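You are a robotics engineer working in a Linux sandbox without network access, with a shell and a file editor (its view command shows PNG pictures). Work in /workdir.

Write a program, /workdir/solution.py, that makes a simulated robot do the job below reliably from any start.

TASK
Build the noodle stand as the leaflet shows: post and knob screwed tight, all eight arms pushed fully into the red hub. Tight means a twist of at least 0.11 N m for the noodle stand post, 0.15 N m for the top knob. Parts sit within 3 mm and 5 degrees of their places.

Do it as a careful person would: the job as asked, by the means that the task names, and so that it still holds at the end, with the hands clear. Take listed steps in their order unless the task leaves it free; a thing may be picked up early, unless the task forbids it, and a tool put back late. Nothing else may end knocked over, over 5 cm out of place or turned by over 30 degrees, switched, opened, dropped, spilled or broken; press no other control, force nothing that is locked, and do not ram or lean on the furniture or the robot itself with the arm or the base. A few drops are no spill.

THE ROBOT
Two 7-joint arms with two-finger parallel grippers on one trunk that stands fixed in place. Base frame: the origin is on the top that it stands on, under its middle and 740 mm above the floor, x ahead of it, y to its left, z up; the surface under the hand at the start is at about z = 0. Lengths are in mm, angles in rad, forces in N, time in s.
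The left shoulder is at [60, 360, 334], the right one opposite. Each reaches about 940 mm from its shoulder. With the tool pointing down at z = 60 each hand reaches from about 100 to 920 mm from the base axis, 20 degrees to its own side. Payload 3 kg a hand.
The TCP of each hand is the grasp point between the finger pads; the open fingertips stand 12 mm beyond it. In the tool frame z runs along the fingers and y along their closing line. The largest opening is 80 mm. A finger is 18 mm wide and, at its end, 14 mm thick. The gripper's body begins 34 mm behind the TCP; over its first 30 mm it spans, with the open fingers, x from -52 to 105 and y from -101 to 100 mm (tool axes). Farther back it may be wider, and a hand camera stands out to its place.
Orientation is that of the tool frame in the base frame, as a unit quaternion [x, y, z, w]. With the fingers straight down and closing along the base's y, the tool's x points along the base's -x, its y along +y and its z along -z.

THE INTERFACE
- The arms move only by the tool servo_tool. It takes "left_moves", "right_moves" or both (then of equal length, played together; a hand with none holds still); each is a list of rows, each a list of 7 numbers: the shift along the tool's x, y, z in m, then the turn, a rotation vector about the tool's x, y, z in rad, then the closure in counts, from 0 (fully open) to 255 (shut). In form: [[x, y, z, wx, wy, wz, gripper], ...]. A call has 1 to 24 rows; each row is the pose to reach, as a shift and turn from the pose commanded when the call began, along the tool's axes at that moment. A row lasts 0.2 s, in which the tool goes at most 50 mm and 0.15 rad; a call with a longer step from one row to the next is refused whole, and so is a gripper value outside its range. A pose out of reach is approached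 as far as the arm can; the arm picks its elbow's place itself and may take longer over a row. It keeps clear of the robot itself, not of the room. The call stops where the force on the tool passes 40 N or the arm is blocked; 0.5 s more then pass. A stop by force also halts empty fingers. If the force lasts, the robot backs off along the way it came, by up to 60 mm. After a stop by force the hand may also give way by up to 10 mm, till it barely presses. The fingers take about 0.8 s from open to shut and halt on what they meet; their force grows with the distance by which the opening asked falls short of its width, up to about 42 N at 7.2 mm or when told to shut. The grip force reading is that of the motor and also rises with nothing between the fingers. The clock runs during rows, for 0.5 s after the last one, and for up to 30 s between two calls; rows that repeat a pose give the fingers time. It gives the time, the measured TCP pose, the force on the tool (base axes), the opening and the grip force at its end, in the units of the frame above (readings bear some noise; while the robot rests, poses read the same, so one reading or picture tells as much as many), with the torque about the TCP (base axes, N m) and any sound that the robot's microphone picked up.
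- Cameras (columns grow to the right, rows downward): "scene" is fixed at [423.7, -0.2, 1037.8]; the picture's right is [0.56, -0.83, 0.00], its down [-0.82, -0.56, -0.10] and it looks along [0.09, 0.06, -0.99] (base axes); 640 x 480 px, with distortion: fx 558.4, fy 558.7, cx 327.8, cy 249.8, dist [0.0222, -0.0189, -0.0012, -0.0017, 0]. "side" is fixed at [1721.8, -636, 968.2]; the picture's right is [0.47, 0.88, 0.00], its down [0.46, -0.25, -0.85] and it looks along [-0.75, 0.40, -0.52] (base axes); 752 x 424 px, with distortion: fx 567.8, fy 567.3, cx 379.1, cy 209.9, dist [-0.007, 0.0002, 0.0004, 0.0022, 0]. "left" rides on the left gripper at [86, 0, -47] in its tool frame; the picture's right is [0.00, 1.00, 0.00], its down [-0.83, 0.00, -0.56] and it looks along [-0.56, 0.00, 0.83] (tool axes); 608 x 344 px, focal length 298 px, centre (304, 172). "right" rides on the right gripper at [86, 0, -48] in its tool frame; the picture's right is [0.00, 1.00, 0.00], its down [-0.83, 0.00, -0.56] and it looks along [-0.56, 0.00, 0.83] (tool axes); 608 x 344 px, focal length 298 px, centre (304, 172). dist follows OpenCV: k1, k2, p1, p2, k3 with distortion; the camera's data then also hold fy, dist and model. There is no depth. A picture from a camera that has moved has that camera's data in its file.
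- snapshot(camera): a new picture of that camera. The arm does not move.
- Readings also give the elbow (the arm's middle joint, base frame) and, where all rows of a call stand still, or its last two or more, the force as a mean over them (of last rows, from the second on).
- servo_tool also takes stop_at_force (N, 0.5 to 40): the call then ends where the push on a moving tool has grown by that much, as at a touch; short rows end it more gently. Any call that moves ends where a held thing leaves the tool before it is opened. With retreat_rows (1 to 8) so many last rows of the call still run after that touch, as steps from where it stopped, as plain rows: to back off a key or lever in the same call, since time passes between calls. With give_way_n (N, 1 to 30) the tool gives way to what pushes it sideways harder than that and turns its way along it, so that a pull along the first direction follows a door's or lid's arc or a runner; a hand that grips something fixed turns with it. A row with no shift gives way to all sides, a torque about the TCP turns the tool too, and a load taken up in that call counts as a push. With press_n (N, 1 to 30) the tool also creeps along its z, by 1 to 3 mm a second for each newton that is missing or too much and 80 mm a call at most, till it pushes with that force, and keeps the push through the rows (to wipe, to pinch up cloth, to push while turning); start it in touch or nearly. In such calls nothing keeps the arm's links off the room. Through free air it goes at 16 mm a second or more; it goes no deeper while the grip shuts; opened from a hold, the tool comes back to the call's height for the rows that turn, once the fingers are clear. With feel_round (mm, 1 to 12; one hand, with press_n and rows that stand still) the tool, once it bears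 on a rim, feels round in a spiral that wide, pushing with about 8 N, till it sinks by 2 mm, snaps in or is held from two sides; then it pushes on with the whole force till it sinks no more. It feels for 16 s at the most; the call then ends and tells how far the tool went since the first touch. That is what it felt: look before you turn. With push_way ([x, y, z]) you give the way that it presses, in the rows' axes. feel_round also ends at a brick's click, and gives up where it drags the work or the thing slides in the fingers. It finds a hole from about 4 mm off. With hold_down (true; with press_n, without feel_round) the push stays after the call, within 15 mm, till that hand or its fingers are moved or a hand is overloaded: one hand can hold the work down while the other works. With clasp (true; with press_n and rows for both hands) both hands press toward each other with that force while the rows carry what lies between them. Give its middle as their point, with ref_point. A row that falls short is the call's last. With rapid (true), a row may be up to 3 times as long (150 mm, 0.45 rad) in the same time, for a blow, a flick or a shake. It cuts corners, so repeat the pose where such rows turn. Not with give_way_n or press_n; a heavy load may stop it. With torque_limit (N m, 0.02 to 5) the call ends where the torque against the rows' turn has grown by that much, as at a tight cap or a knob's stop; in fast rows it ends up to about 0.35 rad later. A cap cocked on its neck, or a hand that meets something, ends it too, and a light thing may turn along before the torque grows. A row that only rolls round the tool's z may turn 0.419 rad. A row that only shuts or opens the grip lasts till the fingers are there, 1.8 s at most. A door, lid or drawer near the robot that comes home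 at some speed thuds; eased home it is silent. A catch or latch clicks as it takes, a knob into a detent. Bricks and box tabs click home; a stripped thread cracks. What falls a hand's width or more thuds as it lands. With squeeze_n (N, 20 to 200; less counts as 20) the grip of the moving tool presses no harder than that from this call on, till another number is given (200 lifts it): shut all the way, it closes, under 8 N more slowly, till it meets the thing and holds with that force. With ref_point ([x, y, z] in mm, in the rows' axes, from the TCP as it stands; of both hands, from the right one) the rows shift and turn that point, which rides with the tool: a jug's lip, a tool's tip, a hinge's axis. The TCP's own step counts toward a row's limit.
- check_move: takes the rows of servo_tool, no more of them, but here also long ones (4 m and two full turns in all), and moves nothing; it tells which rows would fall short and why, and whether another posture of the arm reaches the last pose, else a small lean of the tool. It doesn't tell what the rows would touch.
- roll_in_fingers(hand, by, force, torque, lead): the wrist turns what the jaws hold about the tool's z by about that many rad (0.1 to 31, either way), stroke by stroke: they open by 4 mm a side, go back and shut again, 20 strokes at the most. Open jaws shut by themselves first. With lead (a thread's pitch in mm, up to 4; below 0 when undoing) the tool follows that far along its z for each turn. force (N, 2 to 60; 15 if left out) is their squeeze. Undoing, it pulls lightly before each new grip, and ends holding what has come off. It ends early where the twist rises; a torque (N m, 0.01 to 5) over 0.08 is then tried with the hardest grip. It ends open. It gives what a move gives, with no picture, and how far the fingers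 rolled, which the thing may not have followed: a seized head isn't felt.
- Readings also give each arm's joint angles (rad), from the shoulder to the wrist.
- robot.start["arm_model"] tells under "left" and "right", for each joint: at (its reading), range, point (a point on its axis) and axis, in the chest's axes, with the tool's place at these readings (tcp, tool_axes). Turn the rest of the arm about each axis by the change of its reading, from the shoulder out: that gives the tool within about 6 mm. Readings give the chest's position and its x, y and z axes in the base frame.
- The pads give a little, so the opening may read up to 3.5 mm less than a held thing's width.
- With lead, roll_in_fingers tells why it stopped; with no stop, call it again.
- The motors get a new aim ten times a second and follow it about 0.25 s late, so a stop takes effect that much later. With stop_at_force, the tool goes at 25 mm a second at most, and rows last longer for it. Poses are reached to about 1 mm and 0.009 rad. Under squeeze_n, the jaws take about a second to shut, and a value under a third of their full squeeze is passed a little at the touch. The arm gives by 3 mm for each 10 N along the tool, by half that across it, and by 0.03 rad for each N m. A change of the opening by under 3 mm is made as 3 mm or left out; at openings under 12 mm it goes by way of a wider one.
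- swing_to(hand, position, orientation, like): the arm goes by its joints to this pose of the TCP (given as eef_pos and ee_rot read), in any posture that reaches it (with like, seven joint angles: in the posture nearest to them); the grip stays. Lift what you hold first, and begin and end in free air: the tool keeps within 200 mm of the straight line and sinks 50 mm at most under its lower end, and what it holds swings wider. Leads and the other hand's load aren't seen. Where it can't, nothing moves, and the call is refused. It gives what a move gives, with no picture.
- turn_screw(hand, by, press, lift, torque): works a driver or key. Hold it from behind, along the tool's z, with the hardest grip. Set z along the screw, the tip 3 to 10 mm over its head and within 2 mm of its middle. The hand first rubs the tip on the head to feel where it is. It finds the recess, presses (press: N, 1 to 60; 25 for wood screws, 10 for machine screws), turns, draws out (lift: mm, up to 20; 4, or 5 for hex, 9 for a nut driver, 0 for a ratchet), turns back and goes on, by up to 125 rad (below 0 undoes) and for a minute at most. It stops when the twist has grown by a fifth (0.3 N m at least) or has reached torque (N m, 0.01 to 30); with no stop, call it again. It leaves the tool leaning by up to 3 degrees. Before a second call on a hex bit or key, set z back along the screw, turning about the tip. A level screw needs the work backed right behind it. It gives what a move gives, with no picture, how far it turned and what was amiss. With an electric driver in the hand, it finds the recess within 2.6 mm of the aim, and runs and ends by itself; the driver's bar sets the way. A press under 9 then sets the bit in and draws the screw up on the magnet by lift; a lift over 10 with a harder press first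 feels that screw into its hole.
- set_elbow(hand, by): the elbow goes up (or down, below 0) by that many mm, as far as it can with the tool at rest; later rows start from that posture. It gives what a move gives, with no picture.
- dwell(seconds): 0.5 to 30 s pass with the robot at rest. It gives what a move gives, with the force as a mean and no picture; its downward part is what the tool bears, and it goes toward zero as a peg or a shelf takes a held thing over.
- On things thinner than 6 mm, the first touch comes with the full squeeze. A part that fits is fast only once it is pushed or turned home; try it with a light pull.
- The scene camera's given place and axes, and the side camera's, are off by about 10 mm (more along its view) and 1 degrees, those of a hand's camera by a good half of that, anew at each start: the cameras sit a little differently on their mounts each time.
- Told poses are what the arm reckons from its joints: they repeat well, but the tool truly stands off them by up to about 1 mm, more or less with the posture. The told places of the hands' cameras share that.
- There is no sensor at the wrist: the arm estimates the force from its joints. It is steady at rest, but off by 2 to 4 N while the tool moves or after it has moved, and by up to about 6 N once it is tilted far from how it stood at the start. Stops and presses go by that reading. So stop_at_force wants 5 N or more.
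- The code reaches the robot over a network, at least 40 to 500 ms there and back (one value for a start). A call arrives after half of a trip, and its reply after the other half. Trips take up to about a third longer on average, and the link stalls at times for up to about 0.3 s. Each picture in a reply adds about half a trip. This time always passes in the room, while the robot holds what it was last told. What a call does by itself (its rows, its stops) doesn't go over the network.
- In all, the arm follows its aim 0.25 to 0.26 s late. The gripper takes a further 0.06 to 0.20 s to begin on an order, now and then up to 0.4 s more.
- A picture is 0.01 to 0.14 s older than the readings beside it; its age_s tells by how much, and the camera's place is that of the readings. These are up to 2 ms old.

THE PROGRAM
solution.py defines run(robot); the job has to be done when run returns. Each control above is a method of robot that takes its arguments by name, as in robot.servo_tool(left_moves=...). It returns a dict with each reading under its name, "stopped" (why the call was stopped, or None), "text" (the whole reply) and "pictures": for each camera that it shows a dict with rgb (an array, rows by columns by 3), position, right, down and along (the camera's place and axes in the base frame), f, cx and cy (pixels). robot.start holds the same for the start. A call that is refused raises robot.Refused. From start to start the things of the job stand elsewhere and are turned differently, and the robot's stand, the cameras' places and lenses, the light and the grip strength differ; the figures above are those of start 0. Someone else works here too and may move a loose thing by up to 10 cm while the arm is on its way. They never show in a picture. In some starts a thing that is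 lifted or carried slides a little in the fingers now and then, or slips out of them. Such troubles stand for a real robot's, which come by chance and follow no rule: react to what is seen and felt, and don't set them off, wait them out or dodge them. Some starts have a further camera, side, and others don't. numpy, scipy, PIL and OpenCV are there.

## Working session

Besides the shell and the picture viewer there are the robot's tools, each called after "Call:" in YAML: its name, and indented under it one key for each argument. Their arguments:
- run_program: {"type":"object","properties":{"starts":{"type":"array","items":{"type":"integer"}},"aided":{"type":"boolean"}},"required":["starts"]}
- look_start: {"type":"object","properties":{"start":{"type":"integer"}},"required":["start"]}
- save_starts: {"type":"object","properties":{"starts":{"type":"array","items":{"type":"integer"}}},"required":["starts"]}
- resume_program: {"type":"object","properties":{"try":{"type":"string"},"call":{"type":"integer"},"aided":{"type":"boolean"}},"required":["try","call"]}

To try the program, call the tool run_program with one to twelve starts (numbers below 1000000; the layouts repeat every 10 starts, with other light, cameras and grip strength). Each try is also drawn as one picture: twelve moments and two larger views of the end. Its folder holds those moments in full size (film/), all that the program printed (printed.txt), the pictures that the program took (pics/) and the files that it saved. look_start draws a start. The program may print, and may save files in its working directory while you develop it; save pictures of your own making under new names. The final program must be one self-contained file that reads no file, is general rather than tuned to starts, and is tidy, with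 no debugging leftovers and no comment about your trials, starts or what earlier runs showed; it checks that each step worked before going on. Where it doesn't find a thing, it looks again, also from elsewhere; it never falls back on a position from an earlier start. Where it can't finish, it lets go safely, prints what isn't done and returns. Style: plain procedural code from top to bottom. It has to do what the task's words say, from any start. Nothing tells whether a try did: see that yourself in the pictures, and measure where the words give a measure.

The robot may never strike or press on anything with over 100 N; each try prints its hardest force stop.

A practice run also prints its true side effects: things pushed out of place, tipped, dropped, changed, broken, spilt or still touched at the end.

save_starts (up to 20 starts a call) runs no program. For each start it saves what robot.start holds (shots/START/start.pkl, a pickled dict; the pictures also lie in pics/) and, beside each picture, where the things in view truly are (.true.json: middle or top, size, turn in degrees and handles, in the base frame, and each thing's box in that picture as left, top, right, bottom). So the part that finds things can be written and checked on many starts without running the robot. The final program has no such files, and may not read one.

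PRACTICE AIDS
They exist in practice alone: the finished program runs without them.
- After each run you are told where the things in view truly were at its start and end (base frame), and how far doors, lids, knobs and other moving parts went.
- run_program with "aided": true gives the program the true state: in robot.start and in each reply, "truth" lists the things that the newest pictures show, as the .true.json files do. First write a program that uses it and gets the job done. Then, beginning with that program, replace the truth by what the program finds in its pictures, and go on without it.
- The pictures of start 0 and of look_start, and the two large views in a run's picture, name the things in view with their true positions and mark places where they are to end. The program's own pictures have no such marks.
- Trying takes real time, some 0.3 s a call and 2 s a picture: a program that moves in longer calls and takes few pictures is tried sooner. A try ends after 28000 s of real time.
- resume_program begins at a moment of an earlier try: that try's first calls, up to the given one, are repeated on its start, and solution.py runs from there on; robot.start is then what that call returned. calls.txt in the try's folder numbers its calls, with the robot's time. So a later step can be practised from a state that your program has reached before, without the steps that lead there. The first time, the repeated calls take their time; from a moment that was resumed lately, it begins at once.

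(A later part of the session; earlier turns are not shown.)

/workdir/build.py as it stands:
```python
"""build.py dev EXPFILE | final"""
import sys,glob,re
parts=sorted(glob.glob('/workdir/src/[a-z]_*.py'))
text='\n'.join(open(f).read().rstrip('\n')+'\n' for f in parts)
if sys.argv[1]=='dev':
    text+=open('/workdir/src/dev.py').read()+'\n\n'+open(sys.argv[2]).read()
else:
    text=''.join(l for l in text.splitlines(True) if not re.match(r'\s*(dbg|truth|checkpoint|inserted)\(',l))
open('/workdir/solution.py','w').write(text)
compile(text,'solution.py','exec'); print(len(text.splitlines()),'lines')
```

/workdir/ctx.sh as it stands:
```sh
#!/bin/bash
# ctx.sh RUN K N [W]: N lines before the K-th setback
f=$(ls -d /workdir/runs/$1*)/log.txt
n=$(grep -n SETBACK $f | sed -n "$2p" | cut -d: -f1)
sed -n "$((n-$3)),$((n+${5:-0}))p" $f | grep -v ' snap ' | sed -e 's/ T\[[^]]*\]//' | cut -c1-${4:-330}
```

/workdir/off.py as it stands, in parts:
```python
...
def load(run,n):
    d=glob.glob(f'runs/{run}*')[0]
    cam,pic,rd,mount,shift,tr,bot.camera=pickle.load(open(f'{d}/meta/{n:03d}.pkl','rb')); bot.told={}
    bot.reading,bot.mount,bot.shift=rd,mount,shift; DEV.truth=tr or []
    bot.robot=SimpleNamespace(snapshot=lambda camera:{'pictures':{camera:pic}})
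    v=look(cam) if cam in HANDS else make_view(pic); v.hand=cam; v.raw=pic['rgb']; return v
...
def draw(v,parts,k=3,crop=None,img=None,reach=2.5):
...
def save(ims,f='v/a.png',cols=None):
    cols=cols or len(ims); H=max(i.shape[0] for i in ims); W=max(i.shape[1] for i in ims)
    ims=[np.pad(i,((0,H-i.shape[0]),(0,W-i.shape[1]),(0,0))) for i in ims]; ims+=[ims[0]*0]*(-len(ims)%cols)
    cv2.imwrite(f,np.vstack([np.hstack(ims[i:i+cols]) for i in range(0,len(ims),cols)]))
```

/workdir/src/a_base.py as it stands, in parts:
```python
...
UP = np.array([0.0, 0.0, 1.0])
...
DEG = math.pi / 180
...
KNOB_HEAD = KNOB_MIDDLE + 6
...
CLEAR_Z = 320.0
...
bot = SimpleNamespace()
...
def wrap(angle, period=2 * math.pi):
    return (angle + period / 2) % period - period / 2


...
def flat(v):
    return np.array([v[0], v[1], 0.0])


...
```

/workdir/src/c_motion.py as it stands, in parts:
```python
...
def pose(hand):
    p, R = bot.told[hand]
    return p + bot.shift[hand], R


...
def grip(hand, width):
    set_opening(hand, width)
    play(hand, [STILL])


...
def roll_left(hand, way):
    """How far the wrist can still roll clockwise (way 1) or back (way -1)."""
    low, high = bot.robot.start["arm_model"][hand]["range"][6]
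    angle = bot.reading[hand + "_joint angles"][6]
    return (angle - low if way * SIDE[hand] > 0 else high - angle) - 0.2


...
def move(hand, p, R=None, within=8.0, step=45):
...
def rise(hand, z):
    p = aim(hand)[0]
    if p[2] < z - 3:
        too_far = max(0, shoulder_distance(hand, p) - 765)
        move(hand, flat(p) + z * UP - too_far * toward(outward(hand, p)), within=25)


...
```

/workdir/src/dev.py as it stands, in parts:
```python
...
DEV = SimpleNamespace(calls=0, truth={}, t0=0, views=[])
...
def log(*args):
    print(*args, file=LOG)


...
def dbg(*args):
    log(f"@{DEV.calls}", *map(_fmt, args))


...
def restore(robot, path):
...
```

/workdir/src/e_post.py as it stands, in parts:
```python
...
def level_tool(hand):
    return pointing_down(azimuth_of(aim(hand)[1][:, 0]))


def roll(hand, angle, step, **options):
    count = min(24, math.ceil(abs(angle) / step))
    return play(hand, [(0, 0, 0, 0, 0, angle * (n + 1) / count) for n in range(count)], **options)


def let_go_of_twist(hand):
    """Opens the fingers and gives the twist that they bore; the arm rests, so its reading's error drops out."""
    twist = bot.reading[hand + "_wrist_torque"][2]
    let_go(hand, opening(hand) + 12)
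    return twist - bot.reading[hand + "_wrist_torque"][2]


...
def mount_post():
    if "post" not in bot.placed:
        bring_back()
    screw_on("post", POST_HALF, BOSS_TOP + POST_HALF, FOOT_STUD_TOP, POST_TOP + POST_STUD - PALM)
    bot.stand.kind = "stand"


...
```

```bash
cd /workdir && awk '$1>=97 && $1<=126 && $1 ~ /^[0-9]+$/' runs/042_start32/log.txt | cut -c1-260 | sed -e 's/q-\?[0-9.]*,-\?[0-9.]*,-\?[0-9.]*,/q7=/'; echo; awk '$1>=385 && $1<=433 && $1 ~ /^[0-9]+$/' runs/042_start32/log.txt | grep -A1 -B1 press_n | cut -c1-240 | sed -e 's/q-\?[0-9.]*,-\?[0-9.]*,-\?[0-9.]*,/q7=/'; for r in runs/042*; do echo -n "$r: "; grep " twist " $r/log.txt | awk '$3>0.08{printf "%s ",$3}'; echo; done
```

```text
   97 172.8 l1 [575.0, -131.2, 192.3] F[0.6, -0.7, 1.8] T[0.03, -0.01, -0.14] w37.2 q7=-2.829  | 
   98 176.4 l14 [575.0, -130.6, 192.7] F[-1.0, -1.4, 2.9] T[0.06, -0.25, 0.03] w37.2 q7=1.562  | 
   99 177.4 l1 [575.0, -130.7, 192.7] F[-1.2, -0.7, 1.3] T[0.02, -0.25, 0.03] w37.2 q7=1.559  | 
   100 178.7 l1 [575.2, -130.6, 192.7] F[-0.3, -3.3, 1.2] T[0.11, -0.19, 0.02] w25.3 q7=1.557  | 
   101 184.3 l24 [574.9, -131.0, 191.8] F[-2.1, -1.0, 8.3] T[0.1, -0.04, -0.04] w25.3 q7=-2.82 {'press_n': 9, 'torque_limit': 0.4} | 
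   102 186.3 l1 [574.7, -130.9, 191.9] F[-0.5, -0.6, -1.9] T[-0.03, -0.06, 0.05] w37.2 q7=-2.813  | 
   103 187.2 l1 [574.2, -131.4, 192.2] F[-2.1, -2.2, -2.5] T[0.07, -0.19, 0.05] w37.2 q7=-2.831  | 
   104 190.8 l14 [574.7, -130.4, 191.9] F[0.0, -1.4, -3.1] T[-0.01, -0.1, -0.1] w37.2 q7=1.559  | 
   105 191.7 l1 [575.5, -131.3, 192.2] F[-0.1, -0.3, -1.9] T[-0.07, -0.2, -0.05] w37.2 q7=1.559  | 
   106 193.1 l1 [575.1, -131.0, 191.8] F[0.2, -0.9, -1.5] T[-0.09, -0.13, -0.04] w25.3 q7=1.559  | 
   107 201.4 l24 [575.8, -131.1, 191.7] F[0.6, -1.2, 10.3] T[0.22, 0.06, 0.13] w25.3 q7=-2.817 {'press_n': 9, 'torque_limit': 0.4} | 
   108 203.0 l1 [575.8, -131.1, 191.8] F[0.2, -2.2, 0.4] T[0.15, -0.06, -0.07] w37.2 q7=-2.817  | 
   109 204.0 l1 [575.1, -130.8, 191.7] F[-0.1, -2.8, 0.7] T[0.17, -0.18, -0.09] w37.2 q7=-2.829  | 
   110 205.5 l4 [575.3, -130.7, 191.8] F[0.8, -1.8, 2.4] T[-0.09, -0.13, -0.15] w37.2 q7=-1.703  | 
   111 206.5 l1 [575.8, -130.6, 191.8] F[-0.1, -0.2, 2.3] T[-0.17, -0.16, -0.16] w37.2 q7=-1.702  | 
   112 207.6 l1 [576.2, -131.3, 191.8] F[1.1, -0.4, 1.6] T[-0.23, 0.03, -0.15] w25.3 q7=-1.703  | 
   113 210.4 l10 [576.4, -131.6, 191.8] F[-1.9, -1.0, 11.7] T[0.42, -0.06, 0.16] w25.3 q7=-1.878 {'press_n': 13} | 
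   114 212.4 l1 [576.3, -131.5, 191.9] F[-1.2, -2.8, -1.6] T[0.32, -0.15, -0.01] w37.2 q7=-1.876  | 
   115 213.3 l1 [576.1, -131.7, 191.8] F[-0.4, -0.7, 4.4] T[-0.06, -0.11, -0.11] w37.2 q7=-1.899  | 
   116 215.0 l4 [575.9, -131.7, 191.7] F[0.6, -1.9, 5.8] T[0.0, 0.02, -0.19] w37.2 q7=-0.775  | 
   117 215.9 l1 [576.0, -131.6, 191.8] F[0.5, -3.2, 4.7] T[0.06, 0.13, -0.16] w37.2 q7=-0.777  | 
   118 217.1 l1 [576.1, -131.5, 191.8] F[0.4, -3.4, 4.6] T[0.04, 0.11, -0.17] w25.3 q7=-0.778  | 
   119 219.8 l10 [576.2, -131.8, 191.7] F[-0.8, -1.7, 12.6] T[0.31, 0.13, 0.12] w25.3 q7=-0.953 {'press_n': 13} | 
   120 222.2 l1 [576.1, -131.8, 191.8] F[-0.1, -1.5, -1.6] T[0.17, -0.06, -0.02] w37.2 q7=-0.951  | 
   121 223.2 l1 [576.2, -131.6, 191.8] F[-1.4, -1.4, 6.1] T[0.15, -0.12, 0.02] w37.2 q7=-0.965  | 
   122 224.7 l4 [576.9, -131.9, 191.7] F[-0.1, -2.0, 4.2] T[-0.01, -0.14, -0.15] w37.2 q7=0.157  | 
   123 225.7 l1 [576.7, -131.9, 191.7] F[0.4, -0.5, 5.5] T[-0.11, -0.11, -0.06] w37.2 q7=0.159  | 
   124 227.0 l1 [577.0, -131.6, 191.7] F[2.3, -1.5, 5.8] T[0.02, -0.05, -0.05] w25.3 q7=0.154  | 
   125 229.8 l10 [577.2, -132.1, 191.7] F[-0.5, 2.9, 10.7] T[-0.4, -0.09, 0.01] w25.1 q7=-0.028 {'press_n': 13} | 
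   126 231.4 l1 [577.2, -131.9, 191.8] F[-1.0, 0.3, -2.6] T[-0.28, -0.14, -0.1] w37.0 q7=-0.026  | 

   389 670.9 l1 [591.0, -133.9, 240.1] F[-0.1, -2.6, -0.9] T[0.29, 0.01, 0.07] w30.6 q7=1.6  | 
   390 676.4 l24 [591.4, -134.0, 236.3] F[-2.0, -1.3, 5.1] T[0.13, -0.2, 0.15] w30.6 q7=-2.864 {'press_n': 9, 'torque_limit': 0.4} | 
   391 678.0 l1 [591.5, -134.0, 236.2] F[-1.6, -1.8, -2.3] T[0.18, -0.22, -0.01] w42.5 q7=-2.866  | 
--
   395 682.7 l1 [590.8, -134.1, 239.1] F[0.2, -2.0, -2.5] T[-0.03, -0.14, -0.02] w30.6 q7=-1.749  | 
   396 685.4 l10 [591.6, -134.5, 234.8] F[-1.1, 0.9, 12.2] T[0.03, -0.07, 0.11] w30.6 q7=-1.923 {'press_n': 13} | 
   397 687.0 l1 [591.5, -134.3, 234.7] F[0.5, -2.0, -0.7] T[0.09, 0.01, -0.02] w42.5 q7=-1.923  | 
--
   402 693.0 l1 [591.6, -135.2, 238.1] F[0.7, -3.1, -0.7] T[0.21, -0.06, 0.02] w30.4 q7=-0.791  | 
   403 695.7 l10 [591.8, -135.3, 234.4] F[-0.6, 0.1, 11.8] T[0.0, -0.04, 0.04] w30.6 q7=-0.974 {'press_n': 13} | 
   404 697.3 l1 [591.7, -135.3, 234.3] F[0.6, 0.5, 0.5] T[-0.07, -0.02, -0.06] w42.7 q7=-0.974  | 
--
   409 703.3 l1 [592.6, -135.1, 237.6] F[2.1, 0.1, -1.5] T[0.19, 0.05, -0.11] w30.4 q7=0.152  | 
   410 706.1 l10 [593.4, -135.9, 233.1] F[0.9, 3.2, 11.1] T[-0.16, -0.23, -0.05] w30.6 q7=-0.031 {'press_n': 13} | 
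   411 708.1 l1 [593.4, -135.9, 233.0] F[-0.9, 1.1, -1.3] T[-0.13, -0.21, -0.06] w42.5 q7=-0.031  | 
--
   416 714.7 l1 [593.1, -135.6, 235.5] F[-0.4, -1.0, -2.3] T[0.17, -0.02, -0.09] w30.6 q7=1.775  | 
   417 717.0 l24 [594.1, -136.1, 230.8] F[-0.5, -1.7, -2.2] T[-0.15, -0.12, -0.02] w30.8 q7=1.108 {'press_n': 9, 'torque_limit': 0.4} | stopped in row 4 (left hand): the torque grew by the amount asked; the commanded pose i
   418 719.8 l10 [594.2, -136.1, 229.2] F[-2.3, -0.1, 12.4] T[0.3, -0.17, 0.19] w30.8 q7=0.932 {'press_n': 13} | 
   419 721.4 l1 [594.1, -136.0, 229.0] F[0.2, -2.5, -0.2] T[0.2, -0.14, -0.02] w42.9 q7=0.93  | 
--
   424 727.4 l1 [593.7, -136.4, 235.2] F[1.6, -3.9, -1.2] T[0.19, -0.11, -0.07] w30.1 q7=1.826  | 
   425 730.2 l10 [594.6, -137.2, 231.9] F[-1.7, -1.5, 13.5] T[0.08, -0.23, 0.01] w30.6 q7=1.637 {'press_n': 13} | 
   426 731.7 l1 [594.4, -137.2, 231.7] F[-1.8, -1.3, 0.6] T[0.03, -0.29, -0.19] w42.7 q7=1.637  | 
--
   431 737.2 l1 [594.6, -137.2, 233.9] F[3.3, -1.3, -1.9] T[-0.01, 0.25, -0.06] w30.6 q7=1.864  | 
   432 740.0 l10 [594.6, -138.0, 230.6] F[-2.1, -0.8, 13.5] T[0.14, 0.05, 0.15] w30.8 q7=1.684 {'press_n': 13} | 
   433 741.5 l1 [594.4, -137.9, 230.5] F[0.1, -2.0, -2.1] T[0.16, 0.03, -0.11] w42.7 q7=1.682  | 
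runs/042_start30: 0.330 0.320 
runs/042_start31: 0.220 0.140 0.090 0.120 0.170 0.140 0.260 
runs/042_start32: 0.200 0.170 0.140 0.110 0.180 0.170 0.100 0.120 0.090 0.090 0.140 0.150 0.100 0.100 0.120 0.160 0.200 0.180 0.290 0.160 0.130 0.100 0.210 0.200 0.260 0.250 
runs/042_start33: 0.230 0.120 0.370 
runs/042_start34: 0.350 0.260 
runs/042_start9: 0.250 0.290 
```

```bash
cd /workdir && grep CHECKPOINT runs/042_start32/log.txt | head -4; cat > exp/tight.py <<'E'
def yaws():
    bot.robot.snapshot(camera="scene")
    y = {}
    for cam in ("scene", "left"):
        if cam != "scene":
            bot.robot.snapshot(camera=cam)
        for t in DEV.truth:
            for k in ("foot", "post", "knob", "hub"):
                if k in t["name"]:
                    y[k] = t["yaw"]
        if "foot" in y and "post" in y:
            break
    return y


def screw_home(hand, kind, z):
    below = "foot" if kind == "post" else "post"
    def stroke(angle, step, press):
        nonlocal z
        move(hand, flat(bot.stand.p) + (z + 4) * UP, level_tool(hand))
        if roll_left(hand, 1) < angle + 0.2:
            roll(hand, -roll_left(hand, -1), 0.35)
        move(hand, flat(bot.stand.p) + z * UP, level_tool(hand))
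        grip(hand, 0)
        t0 = bot.reading[hand + "_wrist_torque"][2]
        roll(hand, min(angle, roll_left(hand, 1) - 0.2), step, **({"press_n": press} if press else {}))
        t1 = bot.reading[hand + "_wrist_torque"][2]
        zz = pose(hand)[0][2]
        bot.stand.p[:2] = pose(hand)[0][:2]
        z = max(z - 1.0, zz + 0.5)
        twist = let_go_of_twist(hand)
        y = yaws()
        rel = wrap((y.get(kind, 0) - y.get(below, 0)) * DEG) / DEG
        dbg("STROKE", kind, press, angle, "twist", twist, "T", t0, t1, "z", zz, "rel", round(rel), y, bot.reading[hand + "_finger_force"])
        return rel
    last = None
    for _ in range(12):
        rel = stroke(4.0, 0.2, 1)
        if last is not None and abs(wrap((rel - last) * DEG)) < 3 * DEG:
            break
        last = rel
    for press in (1, 5, 5, 9, 9, 13, 13, 13, 18, 18, 18, 24, 24, 24, 29, 29):
        if kind == "knob":
            z = KNOB_HEAD + 1
        stroke(0.4, 0.04, press)
    rise(hand, CLEAR_Z)


def run(robot):
    restore(robot, "/workdir/runs/042_start32/state_1.pkl")
    mount_post()
E
python3 build.py dev exp/tight.py
```

```text
@35 CHECKPOINT 1
@239 CHECKPOINT 2
@274 CHECKPOINT 3
@466 CHECKPOINT 4
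1669 lines
```

Call:
resume_program:
  try: "042_start32"
  call: 35
  aided: true

```text
start 32: the program ran to its end; ended at 335 s after 181 calls; force stops 0; side effects: none; picture: runs/043_start32/film.png
truly, at the start (base frame, mm): noodle stand foot middle [572.0, -129.0, 20.0], turned 12.0 degrees; arm hub middle [404.0, 126.0, 22.0], turned 178.0 degrees; drying arm middle [627.0, -393.0, 23.0], turned -1.0 degrees; drying arm middle [585.0, -392.0, 23.0], turned -1.0 degrees; drying arm middle [543.0, -391.0, 23.0], turned -1.0 degrees; drying arm middle [501.0, -390.0, 23.0], turned -1.0 degrees; drying arm middle [619.0, 148.0, 23.0], turned -180.0 degrees; drying arm middle [577.0, 148.0, 23.0], turned -180.0 degrees; drying arm middle [535.0, 148.0, 23.0], turned -180.0 degrees; drying arm middle [493.0, 148.0, 23.0], turned -180.0 degrees; noodle stand post middle [440.0, -398.0, 30.0], turned -1.0 degrees; top knob middle [418.0, 270.0, 28.0], turned -94.0 degrees; left noodle board middle [521.0, -395.0, 13.0], turned 89.0 degrees; right noodle board middle [513.0, 152.0, 11.0], turned 90.0 degrees
truly, at the end (base frame, mm): noodle stand foot middle [581.0, -136.0, 20.0], turned -106.0 degrees; arm hub middle [404.0, 126.0, 22.0], turned 178.0 degrees; drying arm middle [627.0, -393.0, 23.0], turned -1.0 degrees; drying arm middle [585.0, -392.0, 23.0], turned -1.0 degrees; drying arm middle [543.0, -391.0, 23.0], turned -1.0 degrees; drying arm middle [501.0, -390.0, 23.0], turned -1.0 degrees; drying arm middle [619.0, 148.0, 23.0], turned -180.0 degrees; drying arm middle [577.0, 148.0, 23.0], turned -180.0 degrees; drying arm middle [535.0, 148.0, 23.0], turned -180.0 degrees; drying arm middle [493.0, 148.0,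 23.0], turned -180.0 degrees; noodle stand post middle [581.0, -136.0, 126.0], turned 108.0 degrees; top knob middle [418.0, 270.0, 28.0], turned -94.0 degrees; left noodle board middle [521.0, -395.0, 13.0], turned 89.0 degrees; small yellow t-shirt middle [167.0, -580.0, 38.0], its own corners (two of the hem, then the upper outer ends) [[166.0, -568.0, 27.0], [153.0, -586.0, 5.0], [226.0, -602.0, 5.0], [85.0, -620.0, 7.0]], the middle of its top edge [160.0, -641.0, 5.0], 18% lying open; ironing basket middle [170.0, -587.0, 23.0], turned 180.0 degrees; noodle stand leaflet middle [218.0, -46.0, 133.0], turned 94.0 degrees
```

```bash
cd /workdir && grep -E "STROKE|heard" runs/043*/log.txt | cut -c1-200
```

```text
@84 STROKE post 1 4.000 twist 0.110 T -0.080 -0.060 z 196.360 rel 58 {'foot': 8.0, 'hub': 178.0, 'post': 66.0, 'knob': -94.0} 0.100
@91 STROKE post 1 4.000 twist -0.020 T -0.110 -0.010 z 195.560 rel -170 {'foot': 6.0, 'hub': 178.0, 'post': -164.0, 'knob': -94.0} 0.000
@98 STROKE post 1 4.000 twist 0.010 T -0.070 -0.040 z 194.660 rel -35 {'foot': 3.0, 'hub': 178.0, 'post': -32.0, 'knob': -94.0} 0.200
@105 STROKE post 1 4.000 twist 0.150 T -0.170 0.080 z 192.960 rel -146 {'foot': -20.0, 'hub': 178.0, 'post': -166.0, 'knob': -94.0} 0.200
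@112 STROKE post 1 4.000 twist 0.070 T -0.090 0.090 z 192.660 rel -145 {'foot': -93.0, 'hub': 178.0, 'post': 122.0, 'knob': -94.0} 0.000
@118 STROKE post 1 0.400 twist 0.130 T -0.150 0.010 z 192.660 rel -146 {'foot': -97.0, 'hub': 178.0, 'post': 117.0, 'knob': -94.0} 0.100
@124 STROKE post 5 0.400 twist 0.170 T -0.140 0.110 z 192.860 rel -146 {'foot': -99.0, 'hub': 178.0, 'post': 115.0, 'knob': -94.0} 0.200
@131 STROKE post 5 0.400 twist 0.170 T -0.010 0.020 z 192.460 rel -145 {'foot': -99.0, 'hub': 178.0, 'post': 116.0, 'knob': -94.0} 0.100
@137 STROKE post 9 0.400 twist 0.100 T -0.130 0.090 z 192.760 rel -146 {'foot': -100.0, 'hub': 178.0, 'post': 114.0, 'knob': -94.0} 0.100
@143 STROKE post 9 0.400 twist 0.130 T -0.010 0.150 z 192.660 rel -146 {'foot': -102.0, 'hub': 178.0, 'post': 112.0, 'knob': -94.0} 0.000
@149 STROKE post 13 0.400 twist 0.250 T -0.020 0.200 z 192.560 rel -146 {'foot': -103.0, 'hub': 178.0, 'post': 111.0, 'knob': -94.0} 0.000
@155 STROKE post 13 0.400 twist 0.180 T -0.040 0.060 z 192.660 rel -146 {'foot': -104.0, 'hub': 178.0, 'post': 110.0, 'knob': -94.0} 0.000
@161 STROKE post 13 0.400 twist 0.080 T -0.030 -0.040 z 192.560 rel -146 {'foot': -105.0, 'hub': 178.0, 'post': 109.0, 'knob': -94.0} 0.000
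@167 STROKE post 18 0.400 twist 0.190 T -0.140 0.180 z 192.360 rel -146 {'foot': -105.0, 'hub': 178.0, 'post': 109.0, 'knob': -94.0} 0.100
@173 STROKE post 18 0.400 twist 0.230 T 0.070 0.260 z 192.660 rel -146 {'foot': -105.0, 'hub': 178.0, 'post': 109.0, 'knob': -94.0} 0.000
@179 STROKE post 18 0.400 twist 0.250 T -0.100 0.180 z 192.360 rel -145 {'foot': -106.0, 'hub': 178.0, 'post': 109.0, 'knob': -94.0} 0.100
@185 STROKE post 24 0.400 twist 0.150 T -0.160 0.250 z 192.560 rel -145 {'foot': -106.0, 'hub': 178.0, 'post': 109.0, 'knob': -94.0} 0.000
@191 STROKE post 24 0.400 twist 0.200 T -0.090 0.210 z 192.560 rel -145 {'foot': -106.0, 'hub': 178.0, 'post': 109.0, 'knob': -94.0} 0.100
@197 STROKE post 24 0.400 twist 0.250 T 0.020 0.320 z 192.760 rel -145 {'foot': -106.0, 'hub': 178.0, 'post': 109.0, 'knob': -94.0} 0.100
@204 STROKE post 29 0.400 twist 0.310 T -0.070 0.330 z 192.560 rel -146 {'foot': -106.0, 'hub': 178.0, 'post': 108.0, 'knob': -94.0} 0.100
@210 STROKE post 29 0.400 twist 0.310 T -0.030 0.270 z 192.660 rel -146 {'foot': -106.0, 'hub': 178.0, 'post': 108.0, 'knob': -94.0} 0.100
```

```bash
cd /workdir && python3 - <<'E'
import pickle,glob,re
for d in sorted(glob.glob('runs/039*')+glob.glob('runs/042*')+glob.glob('runs/037*')+glob.glob('runs/035*')):
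    ff={}
    for f in sorted(glob.glob(d+'/meta/*.pkl'))[:70]:
        rd=pickle.load(open(f,'rb'))[2]
        for h in ('left','right'):
            w=rd[h+'_gripper_width']; F=rd[h+'_finger_force']
            if F>5: ff.setdefault((h[0],round(w/5)*5),[]).append(F)
    tw=[float(l.split()[2]) for l in open(d+'/log.txt') if ' twist ' in l]
    print(d[5:],{k:round(sum(v)/len(v)) for k,v in ff.items()},[t for t in tw if t>.08][:9])
E
```

```text
035_start1 {('r', 25): 26, ('l', 25): 26, ('l', 60): 26, ('l', 30): 26, ('l', 10): 26, ('r', 10): 26} [0.18, 0.24, 0.32]
035_start2 {('r', 25): 34, ('l', 25): 34, ('l', 60): 34, ('l', 30): 34, ('r', 10): 34} [0.23, 0.41]
035_start5 {('r', 25): 27, ('l', 25): 27, ('l', 60): 27, ('l', 30): 27} [0.18, 0.13, 0.19, 0.28, 0.1, 0.34]
035_start6 {('r', 25): 31, ('l', 25): 31, ('l', 60): 31, ('l', 30): 31, ('r', 10): 31} [0.22, 0.25]
035_start7 {('r', 25): 27, ('l', 25): 27, ('l', 60): 27, ('l', 30): 27, ('r', 10): 27} [0.28, 0.11, 0.13, 0.35]
035_start9 {('r', 25): 40, ('l', 25): 40, ('l', 60): 40, ('l', 30): 40, ('r', 10): 40} [0.28, 0.34]
037_start11 {('r', 25): 21, ('l', 25): 21, ('l', 60): 21, ('l', 30): 21, ('l', 10): 21, ('r', 10): 21} [0.22, 0.19, 0.25]
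037_start12 {('r', 25): 43, ('l', 25): 43, ('l', 60): 43, ('l', 30): 43, ('r', 10): 43} [0.32, 0.44]
037_start17 {('r', 25): 42, ('l', 25): 42, ('l', 60): 42, ('l', 30): 42, ('r', 10): 42} [0.37, 0.33]
037_start18 {('r', 25): 26, ('l', 25): 26, ('l', 60): 26, ('l', 30): 26, ('r', 10): 26} [0.28, 0.21, 0.27]
039_start21 {('r', 25): 39, ('l', 25): 39, ('l', 60): 39, ('l', 30): 39, ('l', 10): 39, ('r', 10): 39} [0.27, 0.32]
039_start23 {('r', 25): 43, ('l', 25): 43, ('l', 60): 43, ('l', 30): 43, ('r', 10): 43} [0.23, 0.28]
039_start27 {('r', 25): 45, ('l', 25): 45, ('l', 60): 45, ('l', 30): 45, ('r', 10): 45} [0.34, 0.45]
039_start29 {('r', 25): 43, ('l', 25): 43, ('l', 60): 43, ('l', 30): 43} [0.35, 0.46]
042_start30 {('r', 25): 26, ('l', 25): 26, ('l', 60): 26, ('l', 30): 26, ('l', 10): 26, ('r', 10): 26} [0.33, 0.32]
042_start31 {('r', 25): 20, ('l', 25): 20, ('l', 60): 20, ('l', 30): 20, ('l', 10): 20, ('r', 10): 20} [0.22, 0.14, 0.09, 0.12, 0.17, 0.14, 0.26]
042_start32 {('r', 25): 20, ('l', 25): 20, ('l', 60): 20, ('l', 30): 20, ('r', 10): 20} [0.2, 0.17, 0.14, 0.11, 0.18, 0.17, 0.1, 0.12, 0.09]
042_start33 {('r', 25): 27, ('l', 25): 27, ('l', 60): 27, ('l', 30): 27, ('r', 10): 27} [0.23, 0.12, 0.37]
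042_start34 {('r', 25): 24, ('l', 25): 24, ('l', 60): 24, ('l', 20): 24, ('r', 30): 24, ('r', 10): 24, ('l', 30): 24} [0.35, 0.26]
042_start9 {('r', 25): 40, ('l', 25): 40, ('l', 60): 40, ('l', 30): 40, ('r', 10): 40} [0.25, 0.29]
```

```bash
cd /workdir && sed -i -e 's/for press in (1, 5, 5, 9.*/for press in (0, 0, 0, 2, 2, 2, 4, 4, 4, 4, 6, 6, 6, 6, 9, 9, 9, 13, 13, 13):/' -e 's/state_1.pkl/state_3.pkl/' -e 's/^    mount_post()/    persist(mount_knob)/' -e 's/rel = stroke(4.0, 0.2, 1)/rel = stroke(4.0, 0.2, 4)/' exp/tight.py && python3 build.py dev exp/tight.py
```

```text
1669 lines
```

Call:
resume_program:
  try: "042_start32"
  call: 274
  aided: true

```text
start 32: the program ran to its end; ended at 891 s after 279 calls; force stops 0; side effects: none; picture: runs/044_start32/film.png
truly, at the start (base frame, mm): noodle stand foot middle [572.0, -129.0, 20.0], turned 12.0 degrees; arm hub middle [404.0, 126.0, 22.0], turned 178.0 degrees; drying arm middle [627.0, -393.0, 23.0], turned -1.0 degrees; drying arm middle [585.0, -392.0, 23.0], turned -1.0 degrees; drying arm middle [543.0, -391.0, 23.0], turned -1.0 degrees; drying arm middle [501.0, -390.0, 23.0], turned -1.0 degrees; drying arm middle [619.0, 148.0, 23.0], turned -180.0 degrees; drying arm middle [577.0, 148.0, 23.0], turned -180.0 degrees; drying arm middle [535.0, 148.0, 23.0], turned -180.0 degrees; drying arm middle [493.0, 148.0, 23.0], turned -180.0 degrees; noodle stand post middle [440.0, -398.0, 30.0], turned -1.0 degrees; top knob middle [418.0, 270.0, 28.0], turned -94.0 degrees; left noodle board middle [521.0, -395.0, 13.0], turned 89.0 degrees; right noodle board middle [513.0, 152.0, 11.0], turned 90.0 degrees
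truly, at the end (base frame, mm): noodle stand foot middle [632.0, -124.0, 20.0], turned 0.0 degrees; arm hub middle [633.0, -124.0, 199.0], turned -90.0 degrees; drying arm middle [627.0, -393.0, 23.0], turned -1.0 degrees; drying arm middle [585.0, -392.0, 23.0], turned -1.0 degrees; drying arm middle [543.0, -391.0, 23.0], turned -1.0 degrees; drying arm middle [501.0, -390.0, 23.0], turned -1.0 degrees; drying arm middle [619.0, 148.0, 23.0], turned -180.0 degrees; drying arm middle [577.0, 148.0, 23.0], turned -180.0 degrees; drying arm middle [535.0, 148.0, 23.0], turned -180.0 degrees; drying arm middle [493.0, 148.0, 23.0], turned -180.0 degrees; noodle stand post middle [632.0, -124.0, 126.0], turned -145.0 degrees; top knob middle [632.0, -124.0, 231.0], turned 117.0 degrees; left noodle board middle [521.0, -395.0, 13.0], turned 89.0 degrees; small yellow t-shirt middle [167.0, -580.0, 38.0], its own corners (two of the hem, then the upper outer ends) [[166.0, -568.0, 27.0], [153.0, -586.0, 5.0], [226.0, -602.0, 5.0], [85.0, -620.0, 7.0]], the middle of its top edge [160.0, -641.0, 5.0], 18% lying open; ironing basket middle [170.0, -587.0, 23.0], turned 180.0 degrees
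setback: the knob is no longer where it was
```

```bash
cd /workdir && grep -E "STROKE|heard|SETBACK" runs/044*/log.txt | cut -c1-200
```

```text
@286 SETBACK mount_knob the knob is no longer where it was
@359 STROKE knob 4 4.000 twist -0.020 T -0.050 0.020 z 245.260 rel 116 {'foot': -4.0, 'hub': -94.0, 'post': -149.0, 'knob': -33.0} 0.000
@366 STROKE knob 4 4.000 twist 0.020 T 0.040 -0.080 z 244.460 rel -113 {'foot': -4.0, 'hub': -94.0, 'post': -149.0, 'knob': 98.0} 0.100
@373 STROKE knob 4 4.000 twist -0.010 T -0.030 -0.110 z 243.260 rel 18 {'foot': -4.0, 'hub': -94.0, 'post': -149.0, 'knob': -131.0} 0.000
@380 STROKE knob 4 4.000 twist -0.010 T -0.150 0.060 z 242.960 rel 148 {'foot': -4.0, 'hub': -94.0, 'post': -149.0, 'knob': -1.0} 0.000
@387 STROKE knob 4 4.000 twist -0.030 T 0.100 -0.050 z 241.360 rel -81 {'foot': -4.0, 'hub': -94.0, 'post': -149.0, 'knob': 130.0} 0.100
@394 STROKE knob 4 4.000 twist -0.010 T -0.010 0.060 z 241.560 rel 51 {'foot': -4.0, 'hub': -94.0, 'post': -150.0, 'knob': -99.0} 0.100
@401 STROKE knob 4 4.000 twist 0.010 T 0.100 -0.020 z 239.860 rel -179 {'foot': -4.0, 'hub': -94.0, 'post': -150.0, 'knob': 31.0} 0.000
@408 STROKE knob 4 4.000 twist -0.020 T -0.110 0.050 z 238.460 rel -48 {'foot': -4.0, 'hub': -94.0, 'post': -150.0, 'knob': 162.0} 0.100
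@415 STROKE knob 4 4.000 twist 0.180 T 0.050 0.010 z 235.860 rel -94 {'foot': -107.0, 'hub': 163.0, 'post': 108.0, 'knob': 14.0} 0.100
@422 STROKE knob 4 4.000 twist 0.220 T -0.010 0.130 z 232.960 rel -95 {'foot': 115.0, 'hub': 25.0, 'post': -31.0, 'knob': -126.0} 0.000
@428 STROKE knob 0 0.400 twist 0.090 T -0.090 -0.020 z 238.160 rel -95 {'foot': 93.0, 'hub': 3.0, 'post': -53.0, 'knob': -148.0} 0.000
@434 STROKE knob 0 0.400 twist 0.200 T 0.080 0.110 z 237.860 rel -95 {'foot': 71.0, 'hub': -19.0, 'post': -75.0, 'knob': -170.0} 0.100
@441 STROKE knob 0 0.400 twist 0.090 T 0.010 -0.030 z 237.960 rel -96 {'foot': 49.0, 'hub': -41.0, 'post': -97.0, 'knob': 167.0} 0.100
@447 STROKE knob 2 0.400 twist 0.260 T -0.220 0.340 z 237.060 rel -96 {'foot': 45.0, 'hub': -45.0, 'post': -101.0, 'knob': 163.0} 0.000
@453 STROKE knob 2 0.400 twist 0.270 T -0.030 0.200 z 236.160 rel -97 {'foot': 39.0, 'hub': -51.0, 'post': -106.0, 'knob': 157.0} 0.000
@459 STROKE knob 2 0.400 twist 0.210 T -0.060 0.230 z 235.860 rel -97 {'foot': 37.0, 'hub': -53.0, 'post': -109.0, 'knob': 154.0} 0.000
@465 STROKE knob 4 0.400 twist 0.170 T -0.070 0.180 z 235.460 rel -97 {'foot': 35.0, 'hub': -55.0, 'post': -111.0, 'knob': 152.0} 0.000
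@471 STROKE knob 4 0.400 twist 0.150 T 0.030 -0.030 z 237.260 rel -97 {'foot': 34.0, 'hub': -56.0, 'post': -112.0, 'knob': 151.0} 0.100
@477 STROKE knob 4 0.400 twist 0.150 T -0.050 0.100 z 236.360 rel -97 {'foot': 31.0, 'hub': -59.0, 'post': -115.0, 'knob': 148.0} 0.100
@483 STROKE knob 4 0.400 twist 0.140 T -0.020 0.100 z 235.160 rel -98 {'foot': 27.0, 'hub': -63.0, 'post': -119.0, 'knob': 143.0} 0.000
@489 STROKE knob 6 0.400 twist 0.170 T -0.090 0.010 z 237.160 rel -98 {'foot': 22.0, 'hub': -68.0, 'post': -123.0, 'knob': 139.0} 0.100
@495 STROKE knob 6 0.400 twist 0.000 T -0.020 0.080 z 233.960 rel -99 {'foot': 18.0, 'hub': -72.0, 'post': -127.0, 'knob': 134.0} 0.300
@501 STROKE knob 6 0.400 twist 0.030 T -0.080 -0.110 z 225.260 rel -98 {'foot': 14.0, 'hub': -76.0, 'post': -132.0, 'knob': 130.0} 0.100
@507 STROKE knob 6 0.400 twist 0.070 T 0.000 0.100 z 225.860 rel -98 {'foot': 9.0, 'hub': -81.0, 'post': -137.0, 'knob': 125.0} 0.000
@513 STROKE knob 9 0.400 twist 0.220 T 0.000 0.110 z 227.660 rel -98 {'foot': 5.0, 'hub': -85.0, 'post': -141.0, 'knob': 121.0} 0.000
@520 STROKE knob 9 0.400 twist 0.080 T -0.120 0.040 z 225.060 rel -98 {'foot': 5.0, 'hub': -85.0, 'post': -141.0, 'knob': 121.0} 0.000
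@526 STROKE knob 9 0.400 twist -0.030 T -0.160 0.130 z 225.060 rel -98 {'foot': 5.0, 'hub': -85.0, 'post': -141.0, 'knob': 121.0} 0.000
@532 STROKE knob 13 0.400 twist 0.100 T -0.150 -0.020 z 225.060 rel -99 {'foot': 4.0, 'hub': -86.0, 'post': -141.0, 'knob': 120.0} 0.100
@539 STROKE knob 13 0.400 twist 0.120 T -0.030 0.140 z 225.260 rel -98 {'foot': 1.0, 'hub': -89.0, 'post': -145.0, 'knob': 117.0} 0.100
@546 STROKE knob 13 0.400 twist 0.210 T -0.100 0.010 z 225.060 rel -98 {'foot': 0.0, 'hub': -90.0, 'post': -145.0, 'knob': 117.0} 0.100
```

```bash
cd /workdir && python3 - <<'E'
import pickle,glob,re
for d in sorted(glob.glob('runs/039*')+glob.glob('runs/042*')):
    log=open(d+'/log.txt').read()
    n4=int(re.search(r'@(\d+) CHECKPOINT 4',log).group(1))
    rel=[]
    for f in sorted(glob.glob(d+'/meta/*.pkl'),key=lambda f:int(f.split('/')[-1][:-4])):
        if int(f.split('/')[-1][:-4])<n4-6: continue
        tr=pickle.load(open(f,'rb'))[5] or []
        y={k:t['yaw'] for t in tr for k in('foot','post','knob','hub') if k in t['name']}
        if len(y)==4: rel.append([(y[a]-y[b]+180)%360-180 for a,b in(('post','foot'),('knob','post'),('hub','post'))])
    import numpy as np
    r=np.array(rel); print(d[5:],len(r),r[:3].mean(0).round(1),r[-6:].mean(0).round(1),'range',r.min(0),r.max(0))
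E
```

```text
039_start21 149 [ -3. 174.  85.] [ -3. 175.  85.] range [ -3. 174.  85.] [ -2. 175.  86.]
039_start23 113 [136.  61. -34.] [136.  62. -34.] range [136.  61. -34.] [137.  62. -33.]
039_start27 119 [ 31.   8. 151.] [ 31.5   7.5 150.5] range [ 31.   7. 150.] [ 32.   8. 151.]
039_start29 215 [120.  84. -43.] [119.  85. -42.] range [119.  84. -43.] [120.  85. -42.]
042_start30 157 [113.  46.   1.] [112.   46.5   2. ] range [112.  45.   1.] [113.  47.   2.]
042_start31 149 [  -6. -175.   90.] [  -5.5 -175.    90. ] range [  -6. -175.   90.] [  -5. -174.   90.]
042_start32 117 [-146.  -98.   56.] [-146.   -97.5   56. ] range [-146.  -98.   55.] [-145.  -97.   56.]
042_start33 113 [138.  55. -38.] [137.5  56.  -37.5] range [137.  55. -38.] [138.  57. -37.]
042_start34 127 [ -51. -139.   97.] [ -52. -138.   97.] range [ -52. -139.   97.] [ -51. -138.   98.]
042_start9 119 [121.  84. -44.] [120.  85. -44.] range [120.  84. -45.] [121.  85. -44.]
```

```bash
cd /workdir && for k in 2 3; do ./ctx.sh 042_start30 $k 7 240; echo; done; ./ctx.sh 042_start30 4 22 220 | grep -E "^@"; for k in 1 2; do ./ctx.sh 042_start34 $k 22 220 | grep -E "^@"; done; grep -A1 " side " runs/042_start34/log.txt | grep held | sed -n '1,14p' | sed -e 's/held <.*-> /held /'
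```

```text
      ARMS hub [434.  -6. 199.] 0.0 0 | az-86.2 r285.6 z392 t89; az-135.0 r94.8 z196 t92
   374 633.0 l8 [574.3, 145.7, 323.0] F[0.6, -1.0, 1.1] w70.4 q-0.236,0.649,1.333,-2.136  | 
   375 635.9 r7 [595.6, -163.2, 253.2] F[-0.1, 1.4, 1.2] w10.8 q0.024,0.007,0.908,-2.018  | 
   376 637.7 r2 [595.5, -163.3, 196.8] F[-0.5, 3.3, 0.8] w10.8 q0.028,0.002,0.778,-2.016  | 
@377 side <crown [433.3, -6.7, 199.1] yaw-134.4 s0.71> [-0.44 -0.92  0.15]
@377 held <arm [-40.8, 0.0, -1.0] z[-1.0, -0.0, 0.01] s0.54> -> <arm [-37.1, -0.0, -3.3] z[-0.999, -0.002, 0.049] s0.38> TRUE [-38.1  -1.1  -1.7] t90
@377 SETBACK mount_arm the arm is not seen in the right hand

      ARMS hub [435.  -6. 199.] -91.0 0 | az-86.4 r286.6 z391 t89; az-135.9 r94.8 z196 t92; az134.6 r95.5 z196 t92
   470 785.3 l8 [573.4, 145.2, 324.2] F[0.8, 0.2, 1.4] w70.4 q-0.225,0.646,1.332,-2.131  | 
   471 788.2 r7 [596.3, -163.0, 253.2] F[0.2, 1.6, 0.3] w10.8 q0.021,0.014,0.913,-2.026  | 
   472 790.0 r2 [595.8, -161.5, 197.5] F[0.3, 2.6, 1.5] w10.8 q0.028,0.01,0.785,-2.023  | 
@473 side <crown [434.0, -6.4, 199.5] yaw135.8 s0.67> [-0.61 -0.61  0.53]
@473 held <arm [-39.7, 0.0, -0.5] z[-1.0, -0.002, 0.014] s0.47> -> <arm [-36.8, 0.0, -3.5] z[-0.998, -0.005, 0.058] s0.37> TRUE [-37.7  -1.9  -0.9] t90
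@473 SETBACK mount_arm the arm is not seen in the right hand

@656 side <crown [433.4, -6.5, 199.4] yaw2.7 s0.85> [-0.14 -0.57  0.39]
@656 held <arm [-38.1, 0.3, 0.7] z[-1.0, -0.001, 0.007] s0.87> -> <arm [-35.6, 0.3, -2.2] z[-0.998, -0.001, 0.058] s0.43> TRUE [-36.5  -1.1   0.7] t90
@658 side <crown [433.2, -6.4, 199.3] yaw2.7 s0.85> [-0.34 -0.46  0.26]
@658 held <arm [-35.6, 0.3, -2.2] z[-0.998, -0.001, 0.058] s0.43> -> <arm [-35.0, 0.3, -2.4] z[-0.998, 0.003, 0.067] s0.43> TRUE [-37.4  -1.2   0.4] t94
@666 stand <crown [433.5, -7.0, 199.0] yaw1.5 s0.93>
@666 held <arm [-35.0, 0.3, -2.4] z[-0.998, 0.003, 0.067] s0.43> -> <arm [-35.6, -1.5, -2.6] z[-0.998, 0.001, 0.063] s0.41> TRUE [-37.4  -1.5   0.9] t94
@666 front [ 29.92 -24.84  -0.46]
@668 entered 26.713
@671 SETBACK mount_arm the arm does not go into the hole
@320 side <crown [487.4, -118.8, 199.2] yaw-92.4 s0.86> [-0.2  -0.74  0.18]
@320 held <arm [-35.8, -0.7, 0.5] z[-1.0, 0.002, -0.005] s0.80> -> <arm [-36.6, -0.7, 4.6] z[-0.998, -0.004, 0.066] s0.79> TRUE [-36.7   1.6   4. ] t85
@322 side <crown [487.4, -118.8, 199.2] yaw-92.4 s0.84> [-0.23 -0.81  0.16]
@322 held <arm [-36.6, -0.7, 4.6] z[-0.998, -0.004, 0.066] s0.79> -> <arm [-36.4, -0.7, 4.7] z[-0.997, -0.002, 0.073] s0.75> TRUE [-36.7   1.    4.8] t90
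@330 stand <crown [488.8, -118.3, 199.0] yaw-93.2 s0.98>
@330 held <arm [-36.4, -0.7, 4.7] z[-0.997, -0.002, 0.073] s0.75> -> <arm [-36.4, 0.1, 5.5] z[-0.998, 0.002, 0.069] s0.73> TRUE [-35.8   1.4   7.2] t86
@330 front [ 24.78 -29.77  -1.15]
@332 entered 27.340
@335 SETBACK mount_arm the arm does not go into the hole
@417 side <crown [486.7, -118.9, 199.3] yaw176.2 s0.90> [-0.35 -0.8   0.29]
@417 held <arm [-35.2, -0.6, 0.3] z[-1.0, 0.003, -0.002] s0.82> -> <arm [-36.0, -0.5, 0.7] z[-1.0, 0.0, -0.014] s0.78> TRUE [-36.6   2.    0.5] t90
@419 side <crown [486.8, -119.0, 199.3] yaw176.2 s0.90> [-0.26 -0.86  0.29]
@419 held <arm [-36.0, -0.5, 0.7] z[-1.0, 0.0, -0.014] s0.78> -> <arm [-36.0, -0.4, 0.8] z[-1.0, -0.002, -0.017] s0.77> TRUE [-36.4   2.2   0.1] t90
@427 stand <crown [488.0, -118.3, 199.0] yaw176.6 s0.99>
@427 held <arm [-36.0, -0.4, 0.8] z[-1.0, -0.002, -0.017] s0.77> -> <arm [-36.0, 0.5, 1.4] z[-1.0, 0.003, -0.016] s0.76> TRUE [-36.4   2.1   1.9] t87
@427 front [ 25.12 -30.79  -0.27]
@429 entered 28.020
@432 SETBACK mount_arm the arm does not go into the hole
@259 held <arm [-36.1, -0.5, 0.9] z[-1.0, 0.002, -0.009] s0.71> TRUE [-36.6   1.2   0.1] t90
@261 held <arm [-36.0, -0.4, 0.8] z[-1.0, -0.0, -0.004] s0.72> TRUE [-36.5   1.6   0.5] t90
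@320 held <arm [-36.6, -0.7, 4.6] z[-0.998, -0.004, 0.066] s0.79> TRUE [-36.7   1.6   4. ] t85
@322 held <arm [-36.4, -0.7, 4.7] z[-0.997, -0.002, 0.073] s0.75> TRUE [-36.7   1.    4.8] t90
@356 held <arm [-35.0, -0.1, 11.0] z[-0.976, 0.001, 0.216] s0.83> TRUE [-36.    1.3  10.7] t81
@358 held <arm [-34.6, -0.1, 11.4] z[-0.977, 0.001, 0.213] s0.77> TRUE [-35.6   2.   10.8] t90
@417 held <arm [-36.0, -0.5, 0.7] z[-1.0, 0.0, -0.014] s0.78> TRUE [-36.6   2.    0.5] t90
@419 held <arm [-36.0, -0.4, 0.8] z[-1.0, -0.002, -0.017] s0.77> TRUE [-36.4   2.2   0.1] t90
@453 held <arm [-36.3, 0.5, 4.1] z[-0.999, 0.002, 0.043] s0.83> TRUE [-37.1   2.3   3.7] t86
@455 held <arm [-35.6, 0.6, 3.1] z[-0.999, 0.004, 0.048] s0.80> TRUE [-36.    2.1   2.7] t90
@514 held <arm [-36.7, -0.6, 0.9] z[-1.0, 0.001, -0.008] s0.72> TRUE [-37.1   2.    0.8] t90
@516 held <arm [-36.5, -0.5, 1.4] z[-1.0, 0.0, -0.012] s0.74> TRUE [-37.4   1.8   0.2] t90
@574 held <arm [-36.2, -0.5, -0.3] z[-1.0, 0.008, -0.005] s0.92> TRUE [-36.5  -0.    0.3] t91
@576 held <arm [-36.4, -0.6, 0.0] z[-1.0, 0.01, -0.006] s0.93> TRUE [-37.   -0.1   1. ] t90
```

```bash
cd /workdir && python3 - <<'E'
from off import *
ims=[]
for n in (377,656):
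    v=load('042_start30',n)
    ims.append(draw(v,[],k=2,crop=(0,60,608,300)))
    ims.append(draw(v,[],k=2,crop=(0,60,608,300),img=v.wood))
save(ims,cols=1)
E
```

```text
(no output)
```

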